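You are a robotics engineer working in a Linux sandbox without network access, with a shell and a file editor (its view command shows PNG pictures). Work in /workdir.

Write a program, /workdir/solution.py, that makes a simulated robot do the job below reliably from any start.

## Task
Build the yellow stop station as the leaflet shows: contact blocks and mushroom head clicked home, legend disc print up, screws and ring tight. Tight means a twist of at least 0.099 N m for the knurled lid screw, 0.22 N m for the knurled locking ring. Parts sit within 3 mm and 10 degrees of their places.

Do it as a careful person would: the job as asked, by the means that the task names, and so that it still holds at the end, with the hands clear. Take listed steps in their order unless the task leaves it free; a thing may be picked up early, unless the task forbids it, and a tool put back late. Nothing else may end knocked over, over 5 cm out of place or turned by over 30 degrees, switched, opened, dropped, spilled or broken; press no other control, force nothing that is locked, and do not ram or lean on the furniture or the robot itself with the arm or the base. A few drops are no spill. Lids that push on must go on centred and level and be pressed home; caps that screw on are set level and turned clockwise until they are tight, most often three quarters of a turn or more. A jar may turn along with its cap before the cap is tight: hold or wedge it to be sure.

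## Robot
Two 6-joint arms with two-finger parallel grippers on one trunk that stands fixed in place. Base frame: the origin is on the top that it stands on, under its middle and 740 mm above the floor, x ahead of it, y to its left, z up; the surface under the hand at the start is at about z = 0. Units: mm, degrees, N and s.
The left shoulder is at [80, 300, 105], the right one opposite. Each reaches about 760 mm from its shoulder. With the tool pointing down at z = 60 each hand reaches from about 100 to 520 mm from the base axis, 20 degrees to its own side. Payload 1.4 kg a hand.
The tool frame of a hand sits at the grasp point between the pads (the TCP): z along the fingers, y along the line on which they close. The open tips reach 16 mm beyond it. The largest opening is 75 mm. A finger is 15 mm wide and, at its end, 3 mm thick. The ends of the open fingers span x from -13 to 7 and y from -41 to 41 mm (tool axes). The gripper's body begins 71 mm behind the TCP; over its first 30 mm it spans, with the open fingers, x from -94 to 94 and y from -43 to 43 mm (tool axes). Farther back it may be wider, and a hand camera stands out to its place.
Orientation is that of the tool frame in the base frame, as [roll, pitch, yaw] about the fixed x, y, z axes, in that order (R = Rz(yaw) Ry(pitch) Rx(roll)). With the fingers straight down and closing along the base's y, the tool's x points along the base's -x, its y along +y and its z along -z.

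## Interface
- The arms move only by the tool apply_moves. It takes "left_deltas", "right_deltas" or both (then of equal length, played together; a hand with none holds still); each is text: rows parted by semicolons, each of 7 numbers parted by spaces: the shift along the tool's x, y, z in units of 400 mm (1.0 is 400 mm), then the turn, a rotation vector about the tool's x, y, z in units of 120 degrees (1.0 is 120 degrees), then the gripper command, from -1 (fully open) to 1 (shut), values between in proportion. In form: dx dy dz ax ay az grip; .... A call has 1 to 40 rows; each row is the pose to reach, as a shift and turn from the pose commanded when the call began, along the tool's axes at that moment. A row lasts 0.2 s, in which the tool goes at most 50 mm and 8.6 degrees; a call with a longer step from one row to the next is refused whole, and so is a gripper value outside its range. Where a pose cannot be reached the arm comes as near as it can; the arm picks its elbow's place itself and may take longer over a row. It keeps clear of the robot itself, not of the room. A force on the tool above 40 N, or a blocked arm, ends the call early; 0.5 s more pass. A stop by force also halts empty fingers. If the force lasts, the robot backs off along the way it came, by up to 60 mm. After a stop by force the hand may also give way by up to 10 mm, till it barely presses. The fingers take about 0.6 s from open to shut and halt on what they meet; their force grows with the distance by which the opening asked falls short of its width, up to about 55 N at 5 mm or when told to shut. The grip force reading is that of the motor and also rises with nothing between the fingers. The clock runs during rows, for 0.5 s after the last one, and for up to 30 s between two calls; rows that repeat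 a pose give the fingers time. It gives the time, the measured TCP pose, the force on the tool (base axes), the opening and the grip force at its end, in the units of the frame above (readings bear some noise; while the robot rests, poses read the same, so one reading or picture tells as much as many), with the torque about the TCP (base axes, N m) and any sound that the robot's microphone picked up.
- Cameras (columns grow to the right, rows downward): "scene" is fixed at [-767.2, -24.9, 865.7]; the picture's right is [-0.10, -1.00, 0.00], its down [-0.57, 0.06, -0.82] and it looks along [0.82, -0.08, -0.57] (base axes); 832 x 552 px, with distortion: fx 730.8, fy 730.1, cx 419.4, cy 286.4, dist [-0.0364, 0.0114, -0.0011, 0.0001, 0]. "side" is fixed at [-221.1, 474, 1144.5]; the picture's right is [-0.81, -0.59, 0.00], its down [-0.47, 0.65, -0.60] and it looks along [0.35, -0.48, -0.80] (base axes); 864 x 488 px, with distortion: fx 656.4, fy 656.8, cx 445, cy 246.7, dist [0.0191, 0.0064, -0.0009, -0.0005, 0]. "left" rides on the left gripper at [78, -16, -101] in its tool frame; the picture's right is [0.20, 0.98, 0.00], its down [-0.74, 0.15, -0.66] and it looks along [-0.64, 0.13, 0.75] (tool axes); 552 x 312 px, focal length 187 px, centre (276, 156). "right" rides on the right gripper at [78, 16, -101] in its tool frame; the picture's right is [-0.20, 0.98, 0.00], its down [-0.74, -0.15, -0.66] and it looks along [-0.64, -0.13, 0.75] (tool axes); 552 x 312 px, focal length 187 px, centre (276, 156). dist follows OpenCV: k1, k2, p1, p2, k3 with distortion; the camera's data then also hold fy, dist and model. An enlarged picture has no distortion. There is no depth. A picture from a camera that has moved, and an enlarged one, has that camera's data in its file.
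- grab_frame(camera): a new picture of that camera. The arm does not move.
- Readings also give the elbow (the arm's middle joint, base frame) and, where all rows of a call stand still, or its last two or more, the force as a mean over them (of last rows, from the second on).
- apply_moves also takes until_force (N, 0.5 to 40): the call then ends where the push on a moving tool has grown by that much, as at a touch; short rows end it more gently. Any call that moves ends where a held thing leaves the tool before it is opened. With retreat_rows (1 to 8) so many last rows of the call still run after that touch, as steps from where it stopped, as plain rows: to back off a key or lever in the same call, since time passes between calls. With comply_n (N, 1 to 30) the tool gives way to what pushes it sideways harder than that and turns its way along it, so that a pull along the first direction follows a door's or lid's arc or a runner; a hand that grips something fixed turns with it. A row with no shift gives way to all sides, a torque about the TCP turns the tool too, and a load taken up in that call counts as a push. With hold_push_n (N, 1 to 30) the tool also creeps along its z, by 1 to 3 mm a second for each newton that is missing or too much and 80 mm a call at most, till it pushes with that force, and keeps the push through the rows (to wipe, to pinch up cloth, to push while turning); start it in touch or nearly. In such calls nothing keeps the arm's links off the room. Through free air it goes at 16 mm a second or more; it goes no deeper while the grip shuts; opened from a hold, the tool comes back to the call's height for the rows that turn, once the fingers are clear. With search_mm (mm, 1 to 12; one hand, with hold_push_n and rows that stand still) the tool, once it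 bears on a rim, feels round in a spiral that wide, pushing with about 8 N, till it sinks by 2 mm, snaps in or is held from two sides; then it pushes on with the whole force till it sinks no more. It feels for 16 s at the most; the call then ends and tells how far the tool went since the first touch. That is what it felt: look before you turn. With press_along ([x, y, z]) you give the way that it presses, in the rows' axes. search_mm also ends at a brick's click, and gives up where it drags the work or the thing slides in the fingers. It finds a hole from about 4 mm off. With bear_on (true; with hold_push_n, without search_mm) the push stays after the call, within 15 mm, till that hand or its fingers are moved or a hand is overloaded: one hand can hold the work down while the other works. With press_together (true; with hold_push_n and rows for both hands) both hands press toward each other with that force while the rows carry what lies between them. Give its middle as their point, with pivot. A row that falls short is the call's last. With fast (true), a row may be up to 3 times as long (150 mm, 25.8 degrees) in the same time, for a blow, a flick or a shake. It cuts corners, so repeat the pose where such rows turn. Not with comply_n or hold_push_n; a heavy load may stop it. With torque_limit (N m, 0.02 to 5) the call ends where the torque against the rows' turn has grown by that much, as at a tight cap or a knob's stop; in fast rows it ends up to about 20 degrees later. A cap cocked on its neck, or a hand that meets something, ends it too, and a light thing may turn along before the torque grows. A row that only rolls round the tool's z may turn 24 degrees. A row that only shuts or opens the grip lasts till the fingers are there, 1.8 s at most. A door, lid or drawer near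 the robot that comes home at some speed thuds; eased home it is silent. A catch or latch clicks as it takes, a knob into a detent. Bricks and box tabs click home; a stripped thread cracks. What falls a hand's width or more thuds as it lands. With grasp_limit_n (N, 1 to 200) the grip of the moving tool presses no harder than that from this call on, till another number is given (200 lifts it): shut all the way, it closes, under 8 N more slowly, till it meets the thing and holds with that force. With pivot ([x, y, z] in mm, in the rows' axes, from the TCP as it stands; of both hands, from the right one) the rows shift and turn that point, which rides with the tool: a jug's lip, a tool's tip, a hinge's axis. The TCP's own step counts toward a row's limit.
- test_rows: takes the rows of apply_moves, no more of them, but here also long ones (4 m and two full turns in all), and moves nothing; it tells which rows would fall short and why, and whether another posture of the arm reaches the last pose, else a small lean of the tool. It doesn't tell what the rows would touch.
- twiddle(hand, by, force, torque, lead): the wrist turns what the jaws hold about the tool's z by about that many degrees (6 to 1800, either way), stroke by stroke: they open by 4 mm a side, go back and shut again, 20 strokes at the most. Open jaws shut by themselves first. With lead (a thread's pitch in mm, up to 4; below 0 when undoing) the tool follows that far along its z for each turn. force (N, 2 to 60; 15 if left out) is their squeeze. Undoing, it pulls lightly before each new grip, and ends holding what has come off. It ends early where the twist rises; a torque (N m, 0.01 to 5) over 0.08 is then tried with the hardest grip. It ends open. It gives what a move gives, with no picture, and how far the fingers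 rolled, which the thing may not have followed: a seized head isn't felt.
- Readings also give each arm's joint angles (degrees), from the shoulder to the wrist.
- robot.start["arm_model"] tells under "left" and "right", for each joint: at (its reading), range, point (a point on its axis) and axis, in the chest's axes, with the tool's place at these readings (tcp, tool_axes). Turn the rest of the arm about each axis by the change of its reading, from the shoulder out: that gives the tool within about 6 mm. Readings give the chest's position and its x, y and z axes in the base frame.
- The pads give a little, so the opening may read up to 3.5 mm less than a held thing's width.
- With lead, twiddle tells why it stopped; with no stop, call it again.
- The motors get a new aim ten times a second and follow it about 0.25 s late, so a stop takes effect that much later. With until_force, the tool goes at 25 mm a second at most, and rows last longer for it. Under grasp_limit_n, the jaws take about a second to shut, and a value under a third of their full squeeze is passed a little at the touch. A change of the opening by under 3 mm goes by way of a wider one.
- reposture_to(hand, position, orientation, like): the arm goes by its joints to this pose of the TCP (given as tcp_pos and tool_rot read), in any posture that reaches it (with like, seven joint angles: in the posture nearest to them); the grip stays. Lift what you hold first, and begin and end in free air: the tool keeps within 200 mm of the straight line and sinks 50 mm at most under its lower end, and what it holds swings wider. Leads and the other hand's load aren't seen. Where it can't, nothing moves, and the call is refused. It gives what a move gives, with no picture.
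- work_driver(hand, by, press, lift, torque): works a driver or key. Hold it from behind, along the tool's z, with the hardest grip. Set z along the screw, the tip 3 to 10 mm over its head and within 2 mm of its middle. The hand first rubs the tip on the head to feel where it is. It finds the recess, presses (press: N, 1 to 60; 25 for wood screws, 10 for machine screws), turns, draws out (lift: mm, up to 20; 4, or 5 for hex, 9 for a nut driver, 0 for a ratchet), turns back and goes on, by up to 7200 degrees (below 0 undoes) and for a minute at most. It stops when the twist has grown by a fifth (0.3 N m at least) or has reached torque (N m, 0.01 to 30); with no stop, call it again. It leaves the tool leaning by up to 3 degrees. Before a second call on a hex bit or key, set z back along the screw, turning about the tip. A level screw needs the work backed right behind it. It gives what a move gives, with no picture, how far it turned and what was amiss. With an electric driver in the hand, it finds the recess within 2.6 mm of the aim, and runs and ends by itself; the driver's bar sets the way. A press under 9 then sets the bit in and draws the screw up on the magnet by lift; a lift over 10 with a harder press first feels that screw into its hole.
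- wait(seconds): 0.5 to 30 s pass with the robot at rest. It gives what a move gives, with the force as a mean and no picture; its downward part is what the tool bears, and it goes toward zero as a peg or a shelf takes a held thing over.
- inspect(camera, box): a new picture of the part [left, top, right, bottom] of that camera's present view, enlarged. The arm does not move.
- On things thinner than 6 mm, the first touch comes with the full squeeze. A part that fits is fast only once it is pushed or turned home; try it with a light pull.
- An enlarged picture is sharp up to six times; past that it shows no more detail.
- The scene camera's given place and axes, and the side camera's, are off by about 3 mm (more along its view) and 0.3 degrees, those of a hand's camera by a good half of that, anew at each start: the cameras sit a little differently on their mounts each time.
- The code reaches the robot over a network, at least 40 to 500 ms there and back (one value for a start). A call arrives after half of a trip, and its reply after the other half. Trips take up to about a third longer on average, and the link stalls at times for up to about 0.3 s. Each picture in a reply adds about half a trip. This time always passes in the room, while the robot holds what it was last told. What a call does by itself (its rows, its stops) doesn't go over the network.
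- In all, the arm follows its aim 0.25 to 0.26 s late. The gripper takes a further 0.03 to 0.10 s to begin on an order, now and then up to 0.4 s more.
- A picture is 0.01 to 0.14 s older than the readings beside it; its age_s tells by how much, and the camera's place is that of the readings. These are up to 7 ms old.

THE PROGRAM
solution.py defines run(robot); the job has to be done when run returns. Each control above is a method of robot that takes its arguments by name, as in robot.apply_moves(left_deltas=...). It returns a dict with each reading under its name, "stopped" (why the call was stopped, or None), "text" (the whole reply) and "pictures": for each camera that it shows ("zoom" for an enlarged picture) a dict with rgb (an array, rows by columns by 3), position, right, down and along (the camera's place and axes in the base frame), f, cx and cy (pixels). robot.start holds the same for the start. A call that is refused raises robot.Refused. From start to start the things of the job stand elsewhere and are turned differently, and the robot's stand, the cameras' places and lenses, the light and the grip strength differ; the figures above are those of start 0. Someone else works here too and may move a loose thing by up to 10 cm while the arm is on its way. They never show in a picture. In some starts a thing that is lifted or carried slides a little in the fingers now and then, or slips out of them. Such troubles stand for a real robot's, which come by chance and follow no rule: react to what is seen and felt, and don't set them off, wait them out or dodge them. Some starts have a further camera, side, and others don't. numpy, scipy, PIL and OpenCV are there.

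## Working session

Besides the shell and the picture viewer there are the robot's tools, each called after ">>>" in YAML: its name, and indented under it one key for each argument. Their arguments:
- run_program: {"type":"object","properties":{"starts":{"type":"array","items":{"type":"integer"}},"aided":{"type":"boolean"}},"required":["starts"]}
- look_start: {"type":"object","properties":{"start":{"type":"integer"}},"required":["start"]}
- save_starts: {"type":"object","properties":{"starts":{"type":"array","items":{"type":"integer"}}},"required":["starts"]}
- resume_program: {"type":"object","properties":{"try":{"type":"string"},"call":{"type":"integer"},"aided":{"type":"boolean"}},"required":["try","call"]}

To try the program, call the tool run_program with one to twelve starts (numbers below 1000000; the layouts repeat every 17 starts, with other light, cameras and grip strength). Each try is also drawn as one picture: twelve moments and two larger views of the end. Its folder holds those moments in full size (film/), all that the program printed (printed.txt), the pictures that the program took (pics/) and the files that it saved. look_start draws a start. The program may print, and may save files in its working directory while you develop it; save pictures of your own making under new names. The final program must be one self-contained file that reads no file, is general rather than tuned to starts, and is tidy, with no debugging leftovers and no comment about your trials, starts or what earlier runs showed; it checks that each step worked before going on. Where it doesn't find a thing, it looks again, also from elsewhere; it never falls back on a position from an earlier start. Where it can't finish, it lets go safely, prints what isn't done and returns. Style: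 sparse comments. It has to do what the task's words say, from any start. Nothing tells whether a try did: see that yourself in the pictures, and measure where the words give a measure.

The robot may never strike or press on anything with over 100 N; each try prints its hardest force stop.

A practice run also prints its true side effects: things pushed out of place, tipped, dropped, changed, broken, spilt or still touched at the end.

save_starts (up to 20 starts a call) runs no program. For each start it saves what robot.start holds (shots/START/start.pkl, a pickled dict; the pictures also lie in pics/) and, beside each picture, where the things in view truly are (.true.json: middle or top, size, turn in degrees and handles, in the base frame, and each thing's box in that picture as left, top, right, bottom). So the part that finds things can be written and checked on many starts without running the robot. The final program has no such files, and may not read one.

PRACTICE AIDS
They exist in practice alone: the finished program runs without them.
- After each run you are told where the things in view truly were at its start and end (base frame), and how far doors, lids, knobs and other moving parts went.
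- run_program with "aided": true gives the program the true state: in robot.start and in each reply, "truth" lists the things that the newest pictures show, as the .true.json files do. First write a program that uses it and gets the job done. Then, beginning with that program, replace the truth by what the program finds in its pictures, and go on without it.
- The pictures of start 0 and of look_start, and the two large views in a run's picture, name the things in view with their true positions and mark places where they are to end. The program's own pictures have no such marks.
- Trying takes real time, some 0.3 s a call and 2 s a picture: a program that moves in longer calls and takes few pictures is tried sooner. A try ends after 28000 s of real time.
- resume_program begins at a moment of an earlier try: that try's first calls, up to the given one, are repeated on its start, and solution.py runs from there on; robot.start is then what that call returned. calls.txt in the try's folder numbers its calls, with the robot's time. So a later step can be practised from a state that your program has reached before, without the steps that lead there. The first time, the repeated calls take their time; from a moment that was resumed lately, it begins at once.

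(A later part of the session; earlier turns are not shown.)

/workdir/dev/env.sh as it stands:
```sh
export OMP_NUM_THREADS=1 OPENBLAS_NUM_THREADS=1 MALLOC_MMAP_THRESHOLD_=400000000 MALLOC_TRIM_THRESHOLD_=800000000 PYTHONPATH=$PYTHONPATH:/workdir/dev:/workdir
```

```bash
cd /workdir; cat dev/kin.py dev/mv.py dev/eng.py
```

```text
import numpy as np
from scipy.spatial.transform import Rotation
SHOULDER={'left':np.array([60.,300,105]),'right':np.array([60.,-300,105])}
LOW=np.array([-148.,-88,2,-88,2,-118]); HIGH=np.array([148.,118,175,88,178,118])
def rot(axis,deg):
    a=np.zeros(3); a['xyz'.index(axis)]=deg
    return Rotation.from_rotvec(a,degrees=True).as_matrix()
def T(R=np.eye(3),p=(0,0,0)):
    M=np.eye(4); M[:3,:3]=R; M[:3,3]=p; return M
def inv(M): return T(M[:3,:3].T,-M[:3,:3].T@M[:3,3])
def rv(R): return Rotation.from_matrix(R[:3,:3]).as_rotvec(degrees=True)
R0=rot('y',90); WRIST=np.array([44.,0,166.2])
def joints(r,h):
    q=np.delete(np.array(r[h+'_joint angles'],float),2)
    if h=='left': q=q*[-1,1,1,1,-1,-1]+[0,0,0,0,180,0]
    return q
def fk(h,q):
    A=rot('z',q[0]); B=A@rot('y',q[1]); C=A@rot('y',q[1]+q[2]-90); D=C@rot('y',q[3])
    R=D@rot('z',90-q[4])@rot('x',q[5])@R0
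    return T(R,SHOULDER[h]+A@[20,0,0]+B@[0,0,264]+C@[245,0,60]+D@[74,0,0]+R@WRIST)
def ik(h,M):
    R=M[:3,:3]; w=M[:3,3]-R@WRIST-SHOULDER[h]
    a=np.degrees(np.arctan2(w[1],w[0])); L=rot('z',-a)@R@R0.T
    side=np.degrees(np.arcsin(np.clip(L[1,0],-1,1))); pitch=np.degrees(np.arctan2(-L[2,0],L[0,0]))
    if pitch<-90: pitch+=360
    X=rot('z',-side)@rot('y',-pitch)@L; roll=np.degrees(np.arctan2(X[2,1],X[1,1]))
    x=np.hypot(w[0],w[1])-20-74*np.cos(np.radians(pitch)); z=w[2]+74*np.sin(np.radians(pitch))
    d=np.hypot(x,z); f=np.hypot(245,60)
    if d>264+f-0.5 or d<40: return None
    q2=np.degrees(np.arctan2(x,z)-np.arccos((d*d+264**2-f*f)/(2*d*264)))
    q3=180-np.degrees(np.arccos((264**2+f*f-d*d)/(2*264*f))-np.arctan2(60,245))
    return np.array([a,q2,q3,pitch-(q2+q3-90),90-side,roll])
def margin(h,M):
    q=ik(h,M)
    return -99 if q is None else min((q-LOW).min(),(HIGH-q).min())
def pose(r,h): return T(Rotation.from_euler('xyz',r[h+'_tool_rot'],degrees=True).as_matrix(),r[h+'_tcp_pos'])
def down(yaw,lean=0): return rot('z',yaw)@rot('y',180-lean)
from kin import *
import time,pickle
np.set_printoptions(precision=2,suppress=True,linewidth=200)
CAM={}
class Arm:
    def __init__(s,robot,h):
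        s.robot=robot;s.h=h;s.r=robot.start;s.cmd=pose(s.r,h);s.g=-1
        c=robot.start['pictures'].get(h)
        if c is not None: s.mount=inv(pose(s.r,h))@campose(c)
    def rows(s,path,**kw):
        rows=[]
        for M in path:
            D=inv(s.cmd)@M; rows.append(np.r_[D[:3,3]/400,rv(D)/120,s.g])
        s.r=s.robot.apply_moves(**{s.h+'_deltas':';'.join(' '.join('%.6f'%v for v in x) for x in rows)},**kw)
        s.cmd=path[-1]
        if s.r['stopped'] or 'reach' in s.r['text']: print('!!',s.r['stopped'],[l for l in s.r['text'].split('\n') if 'reach' in l])
        return s.r
    def go(s,M,step=35,hold=1,**kw):
        a,b=ik(s.h,s.cmd),ik(s.h,M)
        for n in range(1,200):
            path=[fk(s.h,a+(b-a)*k/n) for k in range(n+1)]
            if all(np.linalg.norm(p[:3,3]-q[:3,3])<step and np.linalg.norm(rv(inv(p)@q))<8.2 for p,q in zip(path,path[1:])): break
        path=path[1:]+[M]*hold
        for i in range(0,len(path),40): s.rows(path[i:i+40],**kw)
        return s.r
    @property
    def now(s): return pose(s.r,s.h)
    @property
    def q(s): return joints(s.r,s.h)
def campose(c): return T(np.c_[c['right'],c['down'],c['along']],c['position'])
def proj(c,P):
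    X=(np.atleast_2d(P)-c['position'])@np.c_[c['right'],c['down'],c['along']]
    return X[:,:2]/X[:,2:]*c['f']+[c['cx'],c['cy']]
def zbox(u,v,z,W=552,H=312):
    w,h=W/z,H/z
    u=np.clip(u,w/2,W-w/2);v=np.clip(v,h/2,H-h/2)
    return [int(round(x)) for x in (u-w/2,v-h/2,u+w/2,v+h/2)]
import cv2, numpy as np
from kin import *
from scipy.ndimage import map_coordinates
COLOURS=dict(table=(120,138,155),black=(20,20,20),white=(165,160,150),steel=(120,115,112),red=(160,28,28),
  green=(20,95,50),yellow=(200,135,2),brass=(130,90,15),rubber=(66,66,67),alu=(125,122,120),finger=(45,45,45),grey=(95,95,98),hole=(25,18,8),unknown=(0,0,0))
MATERIAL={n:i for i,n in enumerate(COLOURS)}
def features(rgb):
    c=np.asarray(rgb,np.float32); r,g,b=c[...,0],c[...,1],c[...,2]; s=r+g+b+60
    return np.stack([np.log(0.3*r+0.59*g+0.11*b+15),4*(r-g)/s,4*((r+g)/2-b)/s],-1)
def contrasts():
    f=features(list(COLOURS.values())); d=f[:,None]-f[None]
    d[...,0]=np.sign(d[...,0])*np.maximum(abs(d[...,0])-0.3,0)
    return d
CONTRAST=contrasts()
class Solid:
    """A convex body lofted through polygons of equal vertex count."""
    def __init__(s,rings,material,weight=1.0,crease=0.0):
        V=np.array(rings,float); m,n=V.shape[:2]; s.V=V.reshape(-1,3)
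        s.material,s.weight,s.crease=MATERIAL[material],weight,crease
        W=np.roll(V,-1,1)
        side=np.cross(W[1:]-V[:-1],V[1:]-W[:-1]).reshape(-1,3); cap=np.cross(V[0,1]-V[0,0],V[0,2]-V[0,1])
        N=np.r_[side,[cap,cap]]; P=np.r_[V[:-1].reshape(-1,3),[V[0,0],V[-1,0]]]
        N/=np.linalg.norm(N,axis=1)[:,None]; N*=np.sign(((P-s.V.mean(0))*N).sum(1))[:,None]
        s.N,s.D=N,(N*P).sum(1); E=[]
        for k in range(m):
            for i in range(n):
                j=(i+1)%n
                E.append((k*n+i,k*n+j,(k-1)*n+i if k else len(N)-2,k*n+i if k<m-1 else len(N)-1))
                if k<m-1: E.append((k*n+j,k*n+n+j,k*n+i,k*n+j))
        s.E=np.array(E)
def prism(poly,z0,z1,material,**kw): return Solid([[(x,y,z) for x,y in poly] for z in (z0,z1)],material,**kw)
def rect(x0,x1,y0,y1,c=0):
    if not c: return [(x0,y0),(x1,y0),(x1,y1),(x0,y1)]
    return [(x0+c,y0),(x1-c,y0),(x1,y0+c),(x1,y1-c),(x1-c,y1),(x0+c,y1),(x0,y1-c),(x0,y0+c)]
def box(x0,x1,y0,y1,z0,z1,material,**kw): return prism(rect(x0,x1,y0,y1),z0,z1,material,**kw)
def lathe(profile,material,at=(0,0),n=24,M=np.eye(4),**kw):
    a=np.arange(n)*2*np.pi/n; k=1+(np.pi/n)**2/3
    V=np.array([np.c_[at[0]+k*r*np.cos(a),at[1]+k*r*np.sin(a),np.full(n,z)] for r,z in profile])
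    return Solid(V@M[:3,:3].T+M[:3,3],material,**kw)
class Model:
    def __init__(s,solids):
        s.solids=solids; nv=np.cumsum([0]+[len(p.V) for p in solids]); nf=np.cumsum([0]+[len(p.N) for p in solids])
        s.V=np.concatenate([p.V for p in solids]); s.N=np.concatenate([p.N for p in solids]); s.D=np.concatenate([p.D for p in solids])
        s.E=np.concatenate([p.E+[nv[i],nv[i],nf[i],nf[i]] for i,p in enumerate(solids)])
        s.owner=np.concatenate([np.full(len(p.E),i) for i,p in enumerate(solids)])
        s.centre=np.array([p.V.mean(0) for p in solids]); s.radius=np.array([np.linalg.norm(p.V-p.V.mean(0),axis=1).max() for p in solids])
        s.material,s.weight,s.crease=(np.array([getattr(p,k) for p in solids]) for k in ('material','weight','crease'))
    def cast(s,M,rays):
        """Depth, solid and face normal that each camera ray meets first; M is the model's pose in the camera."""
        o=-M[:3,:3].T@M[:3,3]; v=rays@M[:3,:3]; u=v/np.linalg.norm(v,axis=1)[:,None]
        depth=np.full(len(v),np.inf); who=np.full(len(v),-1); normal=np.zeros((len(v),3))
        c=s.centre-o; close=(c*c).sum(1)-(u@c.T)**2<s.radius**2
        for i,p in enumerate(s.solids):
            k=np.flatnonzero(close[:,i])
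            if not len(k): continue
            a=v[k]@p.N.T; t=(p.D-p.N@o)/np.where(a==0,1e-12,a)
            enter=np.where(a<0,t,-np.inf); face=enter.argmax(1); near=enter.max(1)
            hit=(near<np.where(a>=0,t,np.inf).min(1))&(near>0)&(near<depth[k]-1e-4)
            depth[k[hit]],who[k[hit]],normal[k[hit]]=near[hit],i,p.N[face[hit]]
        return depth,who,normal
class View:
    def __init__(s,pic):
        s.rgb=pic['rgb']; s.f=pic['f']; s.c=np.array([pic['cx'],pic['cy']])-0.5
        s.F=cv2.GaussianBlur(features(s.rgb),(0,0),0.7); s.size=np.array(s.rgb.shape[1::-1])
    def project(s,X): return X[...,:2]/X[...,2:]*s.f+s.c
    def rays(s,uv): return np.c_[(uv-s.c)/s.f,np.ones(len(uv))]
    def sample(s,uv):
        m=uv.astype(np.float32)
        return cv2.remap(s.F,m[...,0],m[...,1],cv2.INTER_LINEAR,borderMode=cv2.BORDER_REPLICATE)
def move(M,X): return X@M[:3,:3].T+M[:3,3]
class Outline:
    """Points on the edges of a model that a view should show, each with the contrast to expect."""
    def __init__(s,view,model,M,others=(),spacing=4.0,behind='table'):
        eye=-M[:3,:3].T@M[:3,3]; front=model.N@eye>model.D; E=model.E
        a,b=front[E[:,2]],front[E[:,3]]; sharp=(model.N[E[:,2]]*model.N[E[:,3]]).sum(1)<0.6
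        X=move(M,model.V); uv=view.project(X); own=model.owner
        use=((a!=b)|(a&b&sharp&(model.crease[own]>0)))&(model.weight[own]>0)&(X[E[:,0],2]>20)&(X[E[:,1],2]>20)
        e=np.flatnonzero(use); d=uv[E[e,1]]-uv[E[e,0]]; length=np.minimum(np.linalg.norm(d,axis=1),2000)+1e-9
        end=np.cumsum(length); at=np.arange(spacing/2,end[-1] if len(e) else 0,spacing); k=np.searchsorted(end,at)
        t=(1-(end[k]-at)/length[k])[:,None]; e=e[k]
        P=model.V[E[e,0]]*(1-t)+model.V[E[e,1]]*t; p=view.project(move(M,P))
        n=d[k,::-1]*[1,-1]/np.linalg.norm(d[k],axis=1)[:,None]
        n*=np.where(((p-view.project(move(M,model.centre))[own[e]])*n).sum(1)<0,-1,1)[:,None]
        ok=((p>3)&(p<view.size-4)).all(1); e,t,P,p,n=e[ok],t[ok],P[ok],p[ok],n[ok]
        rays=view.rays(np.r_[p-1.2*n,p+1.2*n]); depth,who,normal=model.cast(M,rays)
        material=np.where(who<0,MATERIAL[behind],model.material[who]); N=len(p); hidden=np.zeros(N,bool)
        z=move(M,P)[:,2]
        for other,pose in others:
            t2,w2,_=other.cast(pose,rays); nearer=t2<depth
            depth[nearer],who[nearer],material[nearer]=t2[nearer],-2,other.material[w2[nearer]]
        with np.errstate(invalid='ignore'): step=abs(depth[:N]-depth[N:])>2.5
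        seen=(who[:N]==own[e])&(depth[N:]>z-2.5)
        same=material[:N]==material[N:]; free=same|(material[:N]==MATERIAL['unknown'])|(material[N:]==MATERIAL['unknown'])
        fold=(normal[:N]*normal[N:]).sum(1)<0.6
        w=CONTRAST[material[N:],material[:N]]; size=np.linalg.norm(w,axis=1)
        weight=model.weight[own[e]]*np.where(same,model.crease[own[e]]*(fold|step),np.where(free,0.6,np.clip(size/0.4,0,1)))
        ok=seen&(weight>0.05)
        s.P,s.n,s.weight,s.free,s.edge,s.t=P[ok],n[ok],weight[ok],free[ok],e[ok],t[ok]
        s.w=w[ok]/(size[ok,None]+1e-9); s.level=np.where(s.free,0.03,np.clip(0.05*size[ok],0.022,0.07)); s.solid=own[e][ok]
        s.inner,s.outer=material[:N][ok],material[N:][ok]
    def response(s,view,p,reach,step=1.0):
        o=np.arange(-reach-1,reach+1.01,1.0)*step
        F=view.sample(p[:,None]+o[None,:,None]*s.n[:,None]); g=(F[:,2:]-F[:,:-2])/2
        r=np.where(s.free[:,None],np.linalg.norm(g,axis=2),np.maximum((g*s.w[:,None]).sum(2),0))
        return o[1:-1],r/s.level[:,None]
    def candidates(s,view,M,reach):
        p=view.project(move(M,s.P)); o,r=s.response(view,p,reach)
        a,b,c=r[:,:-2],r[:,1:-1],r[:,2:]; peak=np.where((b>a)&(b>=c)&(b>0.4),b,0)
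        k=np.argsort(-peak,1)[:,:4]; pick=lambda x:np.take_along_axis(x,k,1)
        shift=np.clip((pick(a)-pick(c))/(2*np.minimum(pick(a)-2*pick(b)+pick(c),-1e-6)),-0.5,0.5); h=pick(peak)
        s.target=(p*s.n).sum(1)[:,None]+o[1:-1][k]+shift
        s.strength=h*h/(1+h*h)*(h/(h.max(1,keepdims=True)+1e-9))**0.5
    def pull(s,view,M,sigma):
        """Weights, residuals (px) and their Jacobian for a shift and turn of the model in its own axes."""
        X=move(M,s.P); p=view.project(X); d=s.target-(p*s.n).sum(1)[:,None]
        g=s.strength*np.exp(-0.5*(d/sigma)**2); total=g.sum(1)
        res=(g*d).sum(1)/(total+1e-12); w=s.weight*total/(total+0.15)
        a=np.c_[s.n,-(s.n*X[:,:2]).sum(1)/X[:,2]]*(view.f/X[:,2:])@M[:3,:3]
        return w,res,np.c_[a,np.radians(1)*np.cross(s.P,a)]
    def support(s,view,M,within=1.5):
        d=s.target-(view.project(move(M,s.P))*s.n).sum(1)[:,None]
        return (s.strength*np.exp(-0.5*(d/within)**4)).max(1)
def twist(x): return T(Rotation.from_rotvec(x[3:],degrees=True).as_matrix(),x[:3])
def untwist(M): return np.r_[M[:3,3],rv(M)]
def refine(view,model,M,prior,precision,others=(),sigmas=(6,3,1.5,0.8),behind='table'):
    for sigma in sigmas:
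        out=Outline(view,model,M,others,behind=behind)
        if len(out.P)<8: return M,0.0,precision,out
        out.candidates(view,M,int(2.5*sigma+2))
        for _ in range(4):
            w,res,J=out.pull(view,M,sigma); w=w/(4*sigma**2)
            H=J.T@(J*w[:,None])
            M=M@twist(np.linalg.solve(H+precision,J.T@(w*res)+precision@untwist(inv(M)@prior)))
    return M,float(out.support(view,M)@out.weight/out.weight.sum()),H,out
def overlay(view,out,M,scale=1,gamma=0.7):
    im=cv2.resize((255*(view.rgb/255.)**gamma).astype(np.uint8),None,fx=scale,fy=scale,interpolation=cv2.INTER_CUBIC)
    if len(out.P)==0: return im
    sup=out.support(view,M) if hasattr(out,'target') else np.zeros(len(out.P))
    for p,s in zip(view.project(move(M,out.P)),sup):
        x,y=np.round((p+0.5)*scale-0.5).astype(int)
        im[max(y,0):y+1+(scale>1),max(x,0):x+1+(scale>1)]=(0,255,0) if s>0.4 else (255,0,255)
    return im
```

```bash
cd /workdir; cat dev/shapes.py dev/cal.py dev/an1.py dev/an3.py dev/vlog.py solution.py mont.py show.py
```

```text
from eng import *
P0=dict(
 base=dict(bx=37.,by=36.,top=40.,floor=12.,wall=2.5,nw=8.,nz=22.,fx=24.,fy=20.,fz=20.,pitch=15.,sx=6.3,sy=17.3,px=28.,py=27.,pr=5.5,pz=48.,plate=8.),
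 lid=dict(bx=37.,by=36.,top=32.,c=1.5,cr=10.8,cz=46.,sr=5.,sz=60.,px=28.,py=27.,hr=2.4),
 block=dict(x=6.,y=17.,z=40.,px=2.5,py=4.,pz=44.,ty=11.5,tr=3.),
 grommet=dict(x=4.5,y=10.5,z=20.,g=1.6,cy=7.7,br=6.,bz=10.,bx=7.5,hr=3.),
 screw=dict(hr=7.8,h=14.,sr=2.,l=34.),
 ring=dict(r=15.3,h=10.,ri=11.5),
 head=dict(r=19.5,z0=9.,z1=17.,rt=16.,z=21.,rs=13.),
 disc=dict(r=28.5,h=2.,ri=11.3),
 holder=dict(x=80.,y=20.,z=18.,c=4.,h1=-60.,h2=-20.,hr=2.5,pr=10.))
def base(p):
    globals().update({'_'+k:v for k,v in p.items()});S=[]
    S.append(prism(rect(-70,70,-60,60,6),0,_plate,'steel',weight=0.0))
    S.append(box(-_bx+1,_bx-1,-_by+1,_by-1,_plate,_floor,'black',weight=0))
    for s in (1,-1):
        S.append(box(-_bx,_bx,s*(_by-_wall),s*_by,_plate,_top,'black'))
        S.append(box(s*(_bx-_wall),s*_bx,-_nw,_nw,_plate,_nz,'black'))
        S.append(box(-_fx,_fx,s*_sy,s*_fy,_floor,_fz,'white'))
        S.append(box(s*(_pitch+_sx),s*_fx,-_sy,_sy,_floor,_fz,'white'))
        S.append(box(s*_sx,s*(_pitch-_sx),-_sy,_sy,_floor,_fz,'white'))
        for t in (1,-1):
            S.append(box(s*(_bx-_wall),s*_bx,t*_nw,t*(_by-_wall),_plate,_top,'black'))
            S.append(lathe([(_pr,_floor),(_pr,_pz-1.5),(_pr-1.5,_pz)],'black',(s*_px,t*_py),12))
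    return Model(S)
def lid(p):
    globals().update({'_'+k:v for k,v in p.items()})
    return Model([prism(rect(-_bx,_bx,-_by,_by,_c),0,_top,'yellow'),lathe([(_cr,_top),(_cr,_cz-1),(_cr-1,_cz)],'black'),lathe([(_sr,_cz),(_sr,_sz-1),(_sr-1,_sz)],'white',n=16)]+
      [lathe([(_hr,_top-1),(_hr,_top+.01)],'hole',(s*_px,s*_py),12,weight=0.5) for s in(1,-1)])
def block(p,col='red'):
    globals().update({'_'+k:v for k,v in p.items()})
    return Model([box(-_x,_x,-_y,_y,0,_z,col),box(-_px,_px,-_py,_py,_z,_pz,'white')]+[lathe([(_tr,_z),(_tr,_z+.4)],'alu',(0,s*_ty),12) for s in(1,-1)])
def grommet(p):
    globals().update({'_'+k:v for k,v in p.items()});S=[box(-_g,_g,-_cy,_cy,0,_z,'rubber',crease=0.4)]
    for s in(1,-1):
        M=T(rot('y',90*s),(0,0,_bz))
        S+=[box(s*_g,s*_x,-_y,_y,0,_z,'rubber',crease=0.4),lathe([(_br,_x),(_br,_bx-1),(_br-1,_bx)],'rubber',n=16,M=M),lathe([(_hr,_bx-1),(_hr,_bx+.01)],'black',n=12,M=M)]
    return Model(S)
def screw(p):
    globals().update({'_'+k:v for k,v in p.items()})
    return Model([lathe([(_hr,0),(_hr,_h)],'brass'),lathe([(_sr,-_l),(_sr,0)],'brass',n=12)])
def ring(p):
    globals().update({'_'+k:v for k,v in p.items()})
    return Model([lathe([(_r,0),(_r,_h)],'alu',n=32),lathe([(_ri,_h-1),(_ri,_h+.01)],'unknown',n=32)])
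def head(p):
    globals().update({'_'+k:v for k,v in p.items()})
    return Model([lathe([(_r,_z0),(_r,_z1),(_rt,_z)],'red',n=32),lathe([(_rs,0),(_rs,_z0)],'red')])
def disc(p):
    globals().update({'_'+k:v for k,v in p.items()})
    return Model([lathe([(_r,0),(_r,_h)],'yellow',n=40),lathe([(_ri,_h-1),(_ri,_h+.01)],'grey',n=32,weight=0.5)])
def holder(p):
    globals().update({'_'+k:v for k,v in p.items()})
    return Model([prism(rect(-_x,_x,-_y,_y,_c),0,_z,'grey',crease=0.5)]+[lathe([(_hr,_z-1),(_hr,_z+.01)],'black',(x,0),12) for x in(_h1,_h2)]+[lathe([(28.5,30),(28.5,32)],'yellow',(45,0),weight=0)])
NAMES={'stop station base':'base','stop station lid':'lid','contact block':'block','cable grommet':'grommet','knurled lid screw':'screw','knurled locking ring':'ring','mushroom head':'head','legend disc':'disc','screw holder':'holder'}
def truepose(t):
    k=NAMES[t['name']];c=np.array(t['centre'],float)
    if k=='screw':
        R=rot('z',t['yaw'])@rot('x',90); return T(R,c+R@[0,0,10])
    return T(rot('z',t['yaw']),[c[0],c[1],t['foot_top_z'][0]])
import sys;sys.path.insert(0,'/workdir/dev')
from shapes import *
from mv import *
from vlog import tile
import shapes,glob
def search(view,model,M,R=30,step=2,others=()):
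    out=Outline(view,model,M,others,spacing=5);p=view.project(move(M,out.P))
    if len(p)<10: return M
    g=np.arange(-R,R+1,step);S=np.stack(np.meshgrid(g,g),-1).reshape(-1,2).astype(float)
    q=p[:,None]+S[None]
    d=(view.sample(q+1.5*out.n[:,None])-view.sample(q-1.5*out.n[:,None]))/3
    r=np.where(out.free[:,None],np.linalg.norm(d,axis=2),np.maximum((d*out.w[:,None]).sum(2),0))/out.level[:,None]
    b=S[(out.weight@(r*r/(1+r*r))).argmax()]
    return T(p=np.r_[b*M[2,3]/view.f,0])@M
def load(kind,hand=False):
    out=[]
    for f in sorted(glob.glob('/workdir/runs/00[45]_*/log.pkl')):
        if '004_start6' in f: continue
        for i,l in enumerate(pickle.load(open(f,'rb'))):
            if NAMES.get(l['t']['name'])==kind and ('q' in l)==hand:
                out.append(dict(l,view=View(l['zoom']),M0=inv(campose(l['zoom']))@truepose(l['t']),id=f[-14:-8]+':%d'%i))
    return out
def prec(M,sxy,sz,sr):
    R=M[:3,:3];P=np.zeros((6,6));P[:3,:3]=R.T@np.diag([sxy**-2,sxy**-2,sz**-2])@R;P[3:,3:]=np.eye(3)/sr**2;return P
def crop(v,im,M,n,sc):
    u=(v.project(M[:3,3]+M[:3,:3]@[0,0,12])*sc).astype(int);return np.pad(im,((n,n),(n,n),(0,0)))[u[1]+n//2:u[1]+3*n//2,u[0]+n//2:u[0]+3*n//2]
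def calibrate(kind,fixed=(),n=420,sc=1,hand=False,keep=0.45,p=None,show=8,sig=(5,4,3,2,1.5,1,1,0.8),cols=4):
    p=dict(p or P0[kind]);D=load(kind)+(load(kind,True) if hand else [])
    def build(p,d):
        if kind=='block': return block(p,d['col'])
        return getattr(shapes,kind)(p)
    for d in D:
        v=d['view'];d['P']=prec(d['M0'],10,3,3) if 'q' in d else prec(d['M0'],5,4,0.5)
        if kind=='block':
            u=v.project(move(d['M0'],np.array([0,0,20.]))).astype(int);c=v.rgb[max(u[1]-25,0):u[1]+25,max(u[0]-25,0):u[0]+25].mean((0,1));d['col']='red' if c[0]>c[1] else 'green'
        if 'q' in d: d['P']=prec(d['M0'],10,10,3)
        m=build(p,d);M=d['M0']
        if kind=='screw':
            best=[]
            for a in (0,90,180,270):
                c=np.array([0,0,-10.]);M=d['M0']@T(p=c)@T(rot('y',a))@T(p=-c);M1=search(v,m,M,40);r=refine(v,m,M1,M,d['P']);best.append((r[1],a,M))
            _,a,M=max(best,key=lambda x:x[0]);d['M0']=M;print('screw turn',a,end=';')
        d['M'],d['s'],_,d['out']=refine(v,m,search(v,m,M,50 if 'q' in d else 30),M,d['P'],sigmas=(6,4,3))
        d['s']=d['out'].support(v,d['M'],4)@d['out'].weight/d['out'].weight.sum() if len(d['out'].P)>8 else 0
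    print([(d['id'],round(float(d['s']),2)) for d in D]);D=[d for d in D if d['s']>keep]
    keys=[k for k in p if k not in fixed];K=len(keys);p0=dict(p)
    for sigma in sig:
        for d in D:
            d['out']=Outline(d['view'],build(p,d),d['M']);d['out'].candidates(d['view'],d['M'],int(2.5*sigma+2))
        for it in range(3):
            m=build(p,D[0]);dV=[(build(dict(p,**{k:p[k]+.01}),D[0]).V-m.V)/.01 for k in keys]
            H=np.zeros((K+6*len(D),)*2);g=np.zeros(len(H));H[:K,:K]=np.eye(K)/4;g[:K]=[(p0[k]-p[k])/4 for k in keys]
            for i,d in enumerate(D):
                o=d['out'];E=m.E[o.edge];at=lambda V:V[E[:,0]]*(1-o.t)+V[E[:,1]]*o.t;o.P=at(m.V)
                w,res,J=o.pull(d['view'],d['M'],sigma);w=w/(4*sigma**2)
                J=np.c_[np.array([(J[:,:3]*at(x)).sum(1) for x in dV]).T,J];ix=np.r_[:K,K+6*i:K+6*i+6]
                H[np.ix_(ix,ix)]+=J.T@(J*w[:,None]);g[ix]+=J.T@(w*res)
                H[np.ix_(ix[K:],ix[K:])]+=d['P'];g[ix[K:]]+=d['P']@untwist(inv(d['M'])@d['M0'])
            x=np.linalg.solve(H,g)
            for j,k in enumerate(keys): p[k]+=x[j]
            for i,d in enumerate(D): d['M']=d['M']@twist(x[K+6*i:K+6*i+6])
    sd=np.sqrt(np.diag(np.linalg.inv(H)))
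    print(kind,' '.join('%s=%.2f(%.2f)'%(k,p[k],sd[j]) for j,k in enumerate(keys)))
    print('support',[round(float(d['out'].support(d['view'],d['M'])@d['out'].weight/d['out'].weight.sum()),2) for d in D])
    S=D[:show]
    tile([crop(d['view'],overlay(d['view'],d['out'],d['M'],sc),d['M'],n,sc) for d in S],f'/tmp/{kind}.png',cols,[d['id'] for d in S])
    return p,D
if __name__=='__main__':
    calibrate('base',('plate','wall'),n=520,hand=True,cols=3,show=9,keep=0.3)
from cal import *
PB=dict(P0['base'],bx=37,by=36,top=40.1,floor=11,nw=8.05,nz=22.2,fx=27.36,fy=21.12,fz=17.24,pitch=17,sx=6.43,sy=17.31,pr=5.3,pz=45.8)
m=base(PB)
def process(run):
    L=pickle.load(open(f'/workdir/runs/{run}/log.pkl','rb'));h=L[0]['h']
    mount=np.mean([inv(l['M'])@campose(l['zoom']) for l in L],0);U,_,V=np.linalg.svd(mount[:3,:3]);mount[:3,:3]=U@V
    B=truepose(L[0]['t']);corr=np.eye(4)
    for l in L:
        v=View(l['zoom']);M0=inv(campose(l['zoom']))@B
        M,s,H,out=refine(v,m,search(v,m,corr@M0,40 if l['tag'][0]!='j' else 6),M0,prec(M0,20,20,5),sigmas=(6,4,2.5,1.5,0.8,0.8))
        corr=M@inv(M0)
        l['true']=B@inv(M)@inv(mount);l['s']=s;l['Mc']=M;l['H']=H;l['mount']=mount;del l['zoom']['rgb']
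    pickle.dump(L,open(f'/workdir/runs/{run}/fit.pkl','wb'))
if __name__=='__main__':
    for r in sys.argv[1:]: process(r)
from mv import *
from eng import twist,untwist
from shapes import truepose
from scipy.optimize import least_squares
np.set_printoptions(linewidth=250,formatter={'float':lambda x:'%5.2f'%x})
def grav(h,q):
    def U(q):
        A=rot('z',q[0]); B=A@rot('y',q[1]); C=A@rot('y',q[1]+q[2]-90); D=C@rot('y',q[3]);M=fk(h,q)
        e=B@[0,0,264];w=e+C@[245,0,60]
        return 9.81e-3*(1.2*e[2]/2+1.0*(e[2]+w[2])/2+0.4*w[2]+0.8*((M@[-44,0,-100,1])[2]-105))
    return np.array([-(U(q+d*.01)-U(q-d*.01))/np.radians(.02) for d in np.eye(6)])
for run in ('007_start4','007_start9','007_start12'):
  L=pickle.load(open(f'/workdir/runs/{run}/fit.pkl','rb'));h=L[0]['h'];B=truepose(L[0]['t'])
  for a,b in zip(L,L[1:]):
    if b['tag']=='w' and run[-1]=='4': print('wait',untwist(inv(a['true'])@b['true']),untwist(inv(a['M'])@b['M']))
  prev=None
  for l in L:
    l['q']=(l['q']+ik(h,l['M']))/2;l['g']=grav(h,l['q'])
    if l['tag']=='r': l['dir']=np.sign(l['q']-prev) if prev is not None else np.zeros(6);prev=l['q']
  L=[l for l in L if l['s']>0.8 and l['tag']=='r'];print(run,len(L))
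  for mode in ('off','off+mount','off+mount+grav','off+mount+grav+play','off+mount+grav+play+scale'):
    def res(x,raw=False):
        out=[]
        for l in L:
            q=l['q']+x[:6]
            if 'grav' in mode: q=q+x[15:21]*l['g']
            if 'play' in mode: q=q-x[21:27]*l['dir']
            if 'scale' in mode: q=q+x[27:33]*np.radians(l['q']-[0,0,90,60,90,0])
            C=fk(h,q)@l['mount']@twist(x[6:12]*('mount' in mode))
            e=untwist(inv(l['Mc'])@inv(C)@B@twist(np.r_[x[12:14],0,0,0,x[14]]))
            out.append(e)
        out=np.array(out)
        return out if raw else np.r_[(out/[.5,.5,.5,.2,.2,.2]).ravel(),x[:6]/5,x[6:12]/[2,2,2,.3,.3,.3],x[12:15]/.3,x[15:]/2]
    x=least_squares(res,np.zeros(33),loss='soft_l1').x
    print(mode,'rms',res(x,True).std(0));print('    off',x[:6],'mount',x[6:12],'base',x[12:15])
    if 'grav' in mode: print('    grav',x[15:21],'play',x[21:27],'scale',x[27:])
import sys,pickle,numpy as np,cv2
from PIL import Image
def tile(ims,out,cols=3,labels=None):
    w=max(i.shape[1] for i in ims);h=max(i.shape[0] for i in ims)
    W=np.zeros((h*((len(ims)+cols-1)//cols),w*cols,3),np.uint8)
    for k,im in enumerate(ims):
        im=np.ascontiguousarray(im).copy()
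        if labels is not None: cv2.putText(im,str(labels[k]),(3,14),0,0.5,(255,0,255),1)
        W[h*(k//cols):h*(k//cols)+im.shape[0],w*(k%cols):w*(k%cols)+im.shape[1]]=im
    Image.fromarray(W).save(out)
import sys;sys.path.insert(0,'/workdir/dev')
from mv import *
def run(robot):
    t=[t for t in robot.start['truth'] if 'base' in t['name']][0]
    h='left' if t['centre'][1]>0 else 'right'
    a=Arm(robot,h);log=[];grip=[]
    c=np.array(t['centre'],float);d=c-SHOULDER[h];az=np.degrees(np.arctan2(d[1],d[0]))
    def shot(tag):
        cam=a.now@a.mount;X=(inv(cam)@np.r_[c,1])[:3];u,v=X[:2]/X[2]*187.3+[276,156]
        z=robot.inspect(camera=h,box=zbox(u,v,np.clip(X[2]/90,1.5,3)))['pictures']['zoom']
        log.append(dict(t=t,h=h,q=a.q,M=a.now,cmd=a.cmd,zoom=z,tag=tag,F=a.r.get(h+'_mean force'),tq=a.r[h+'_ft_torque']))
    def ok(M):
        qa,qb=ik(h,a.cmd),ik(h,M);rows=[]
        for k in range(1,13):
            N=fk(h,qa+(qb-qa)*k/12)
            if N[2,3]<90: return False
            D=inv(a.cmd)@N; rows.append(np.r_[D[:3,3]/400,rv(D)/120,a.g])
        r=robot.test_rows(**{h+'_deltas':';'.join(' '.join('%.6f'%v for v in x) for x in rows)})
        if 'short' in r['text']: print(qb,r['text'][:200])
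        return 'short' not in r['text']
    a.go(T(a.cmd[:3,:3]@rot('y',-15),a.cmd[:3,3]+[0,0,20]))
    rng=np.random.default_rng(1);n=0
    while n<40:
        R=rot('z',az)@rot('y',-rng.uniform(-10,45))@rot('x',rng.uniform(-25,25))@down(rng.uniform(-100,100))
        p=c+[0,0,16]-R@[rng.uniform(-70,30),rng.uniform(-60,60),rng.uniform(50,130)]
        M=T(R,p)
        if margin(h,M)<4 or p[2]<105 or p[0]+p[1]>330 and h=='right' or h=='left' and p[0]>380 or np.hypot(*p[:2])<200 or not ok(M): continue
        a.go(M,hold=2);shot('r');n+=1
        if n%4==0: a.r=robot.wait(seconds=2);shot('w')
        if a.r['stopped'] or 'reach' in a.r['text']: break
    if h=='right':
      for g in (-1,-0.5,0,0.5,1):
        a.g=g;a.rows([a.cmd]*5)
        grip.append(dict(gap=a.r[h+'_finger_gap'],M=a.now,full=robot.grab_frame(camera=h)['pictures'][h],zoom=robot.inspect(camera=h,box=zbox(276,150,3))['pictures']['zoom']))
        print(g,a.r[h+'_finger_gap'],a.r[h+'_grasp_force'])
      a.g=-1
      for cam in ('scene','side'):
        sc=robot.start['pictures'][cam]
        for ax in (0,1):
          for trial in range(3000):
            p=np.array([rng.uniform(250,380),rng.uniform(-350,-150),rng.uniform(130,300)]);v=p-sc['position'];v/=np.linalg.norm(v);v*=rng.choice([-1,1])
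            z=np.cross(v,rng.normal(size=3));z/=np.linalg.norm(z)
            R=np.c_[v,np.cross(z,v),z] if ax==0 else np.c_[np.cross(v,z),v,z]
            M=T(R,p)
            if z[2]<-0.3 and margin(h,M)>4 and ok(M): break
          else: continue
          a.go(M,hold=3);u,v=proj(sc,(a.now@[0,0,-70,1])[:3])[0]
          grip.append(dict(ax=ax,M=a.now,zoom=robot.inspect(camera=cam,box=zbox(u,v,3,*sc['rgb'].shape[1::-1]))['pictures']['zoom']))
    pickle.dump(log,open('log.pkl','wb'));pickle.dump(grip,open('grip.pkl','wb'))
import sys
from PIL import Image
def mont(files,out,cols=2,scale=1.0):
    ims=[Image.open(f).convert('RGB') for f in files]
    ims=[i.resize((int(i.width*scale),int(i.height*scale)),Image.LANCZOS) for i in ims]
    w=max(i.width for i in ims);h=max(i.height for i in ims)
    W=Image.new('RGB',(w*cols,h*((len(ims)+cols-1)//cols)))
    for k,im in enumerate(ims): W.paste(im,(w*(k%cols),h*(k//cols)))
    W.save(out)
if __name__=='__main__':
    mont(sys.argv[4:],sys.argv[1],int(sys.argv[2]),float(sys.argv[3]))
import json,glob,sys,pickle
for s in range(17):
    d=json.load(open(f'shots/{s}/pics/000_scene.true.json'))
    print('---',s)
    for t in d['things']:
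        print('  ',t['name'],t['centre'],t['size'],t['yaw'],t['tilt'],t.get('box'),{k:v for k,v in t.items() if k not in('name','centre','size','yaw','tilt','box','foot_top_z')})
```

View /workdir/start0/pics/000_scene.png

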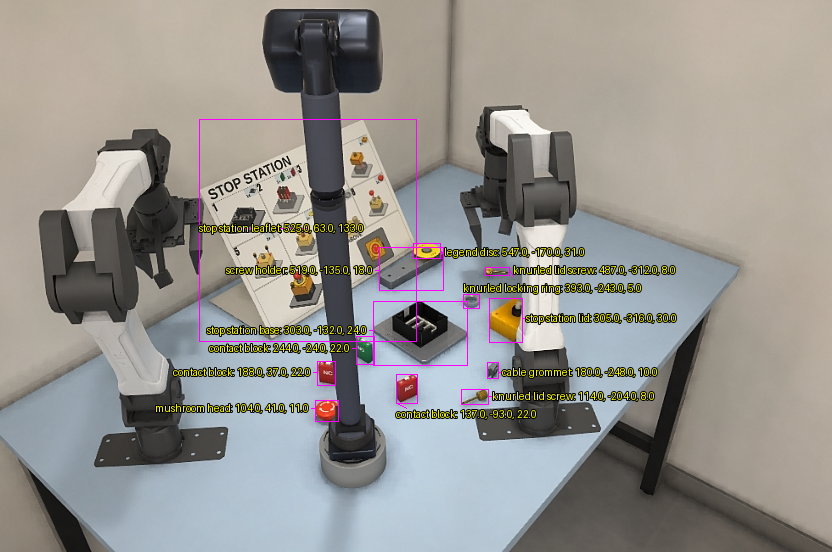

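View /workdir/start0/pics/000_side.png

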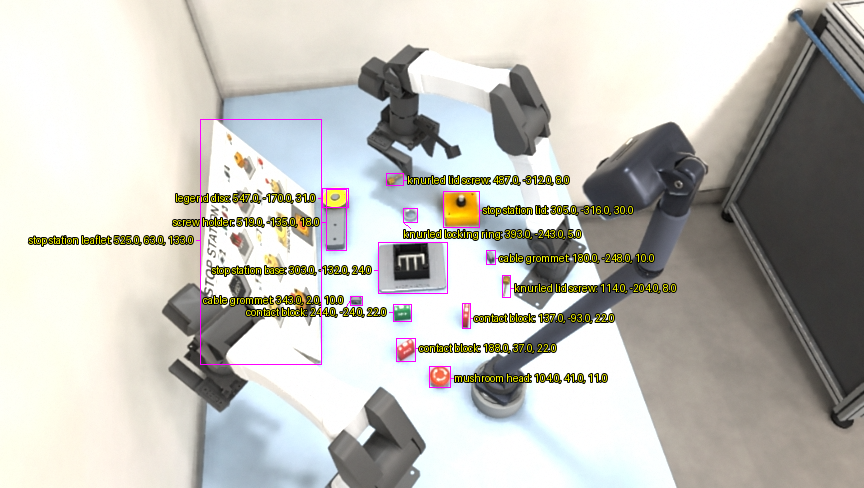

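```bash
cd /workdir; ls runs/002_start1 runs/002_start1/pics runs/003_start1/pics runs/004_start14/pics | head -120; ls /tmp/*.png
```

```text
runs/002_start1:
calls.txt
film
film.png
pics
printed.txt
solution.py

runs/002_start1/pics:
000_left.json
000_left.png
000_right.json
000_right.png
000_scene.json
000_scene.png
000_side.json
000_side.png
001_zoom.json
001_zoom.png
002_zoom.json
002_zoom.png
003_zoom.json
003_zoom.png
004_zoom.json
004_zoom.png
005_zoom.json
005_zoom.png
006_zoom.json
006_zoom.png
007_zoom.json
007_zoom.png
008_zoom.json
008_zoom.png
009_zoom.json
009_zoom.png

runs/003_start1/pics:
000_left.json
000_left.png
000_right.json
000_right.png
000_scene.json
000_scene.png
000_side.json
000_side.png
055_right.json
055_right.png
056_zoom.json
056_zoom.png

runs/004_start14/pics:
000_left.json
000_left.png
000_right.json
000_right.png
000_scene.json
000_scene.png
000_side.json
000_side.png
005_right.json
005_right.png
006_zoom.json
006_zoom.png
010_right.json
010_right.png
011_zoom.json
011_zoom.png
016_right.json
016_right.png
017_zoom.json
017_zoom.png
022_right.json
022_right.png
023_zoom.json
023_zoom.png
028_right.json
028_right.png
029_zoom.json
029_zoom.png
034_right.json
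034_right.png
035_zoom.json
035_zoom.png
041_right.json
041_right.png
042_zoom.json
042_zoom.png
047_right.json
047_right.png
048_zoom.json
048_zoom.png
052_right.json
052_right.png
053_zoom.json
053_zoom.png
059_right.json
059_right.png
060_zoom.json
060_zoom.png
065_right.json
065_right.png
066_zoom.json
066_zoom.png
071_right.json
071_right.png
072_zoom.json
072_zoom.png
077_right.json
077_right.png
078_zoom.json
078_zoom.png
083_right.json
083_right.png
084_zoom.json
084_zoom.png
089_right.json
089_right.png
090_zoom.json
090_zoom.png
095_right.json
/tmp/a.png
/tmp/b.png
/tmp/base.png
/tmp/block.png
/tmp/disc.png
/tmp/grommet.png
/tmp/head.png
/tmp/holder.png
/tmp/lid.png
/tmp/m0.png
/tmp/m1.png
/tmp/ring.png
/tmp/screw.png
```

```bash
cd /workdir; . dev/env.sh; python3 mont.py /tmp/m0.png 3 0.7 runs/002_start1/pics/00[1-9]_zoom.png; python3 mont.py /tmp/m1.png 3 1 runs/004_start14/pics/0{05,10,16,22,28,34,41,47,52,59,65,71}_right.png
```

```text
(no output)
```

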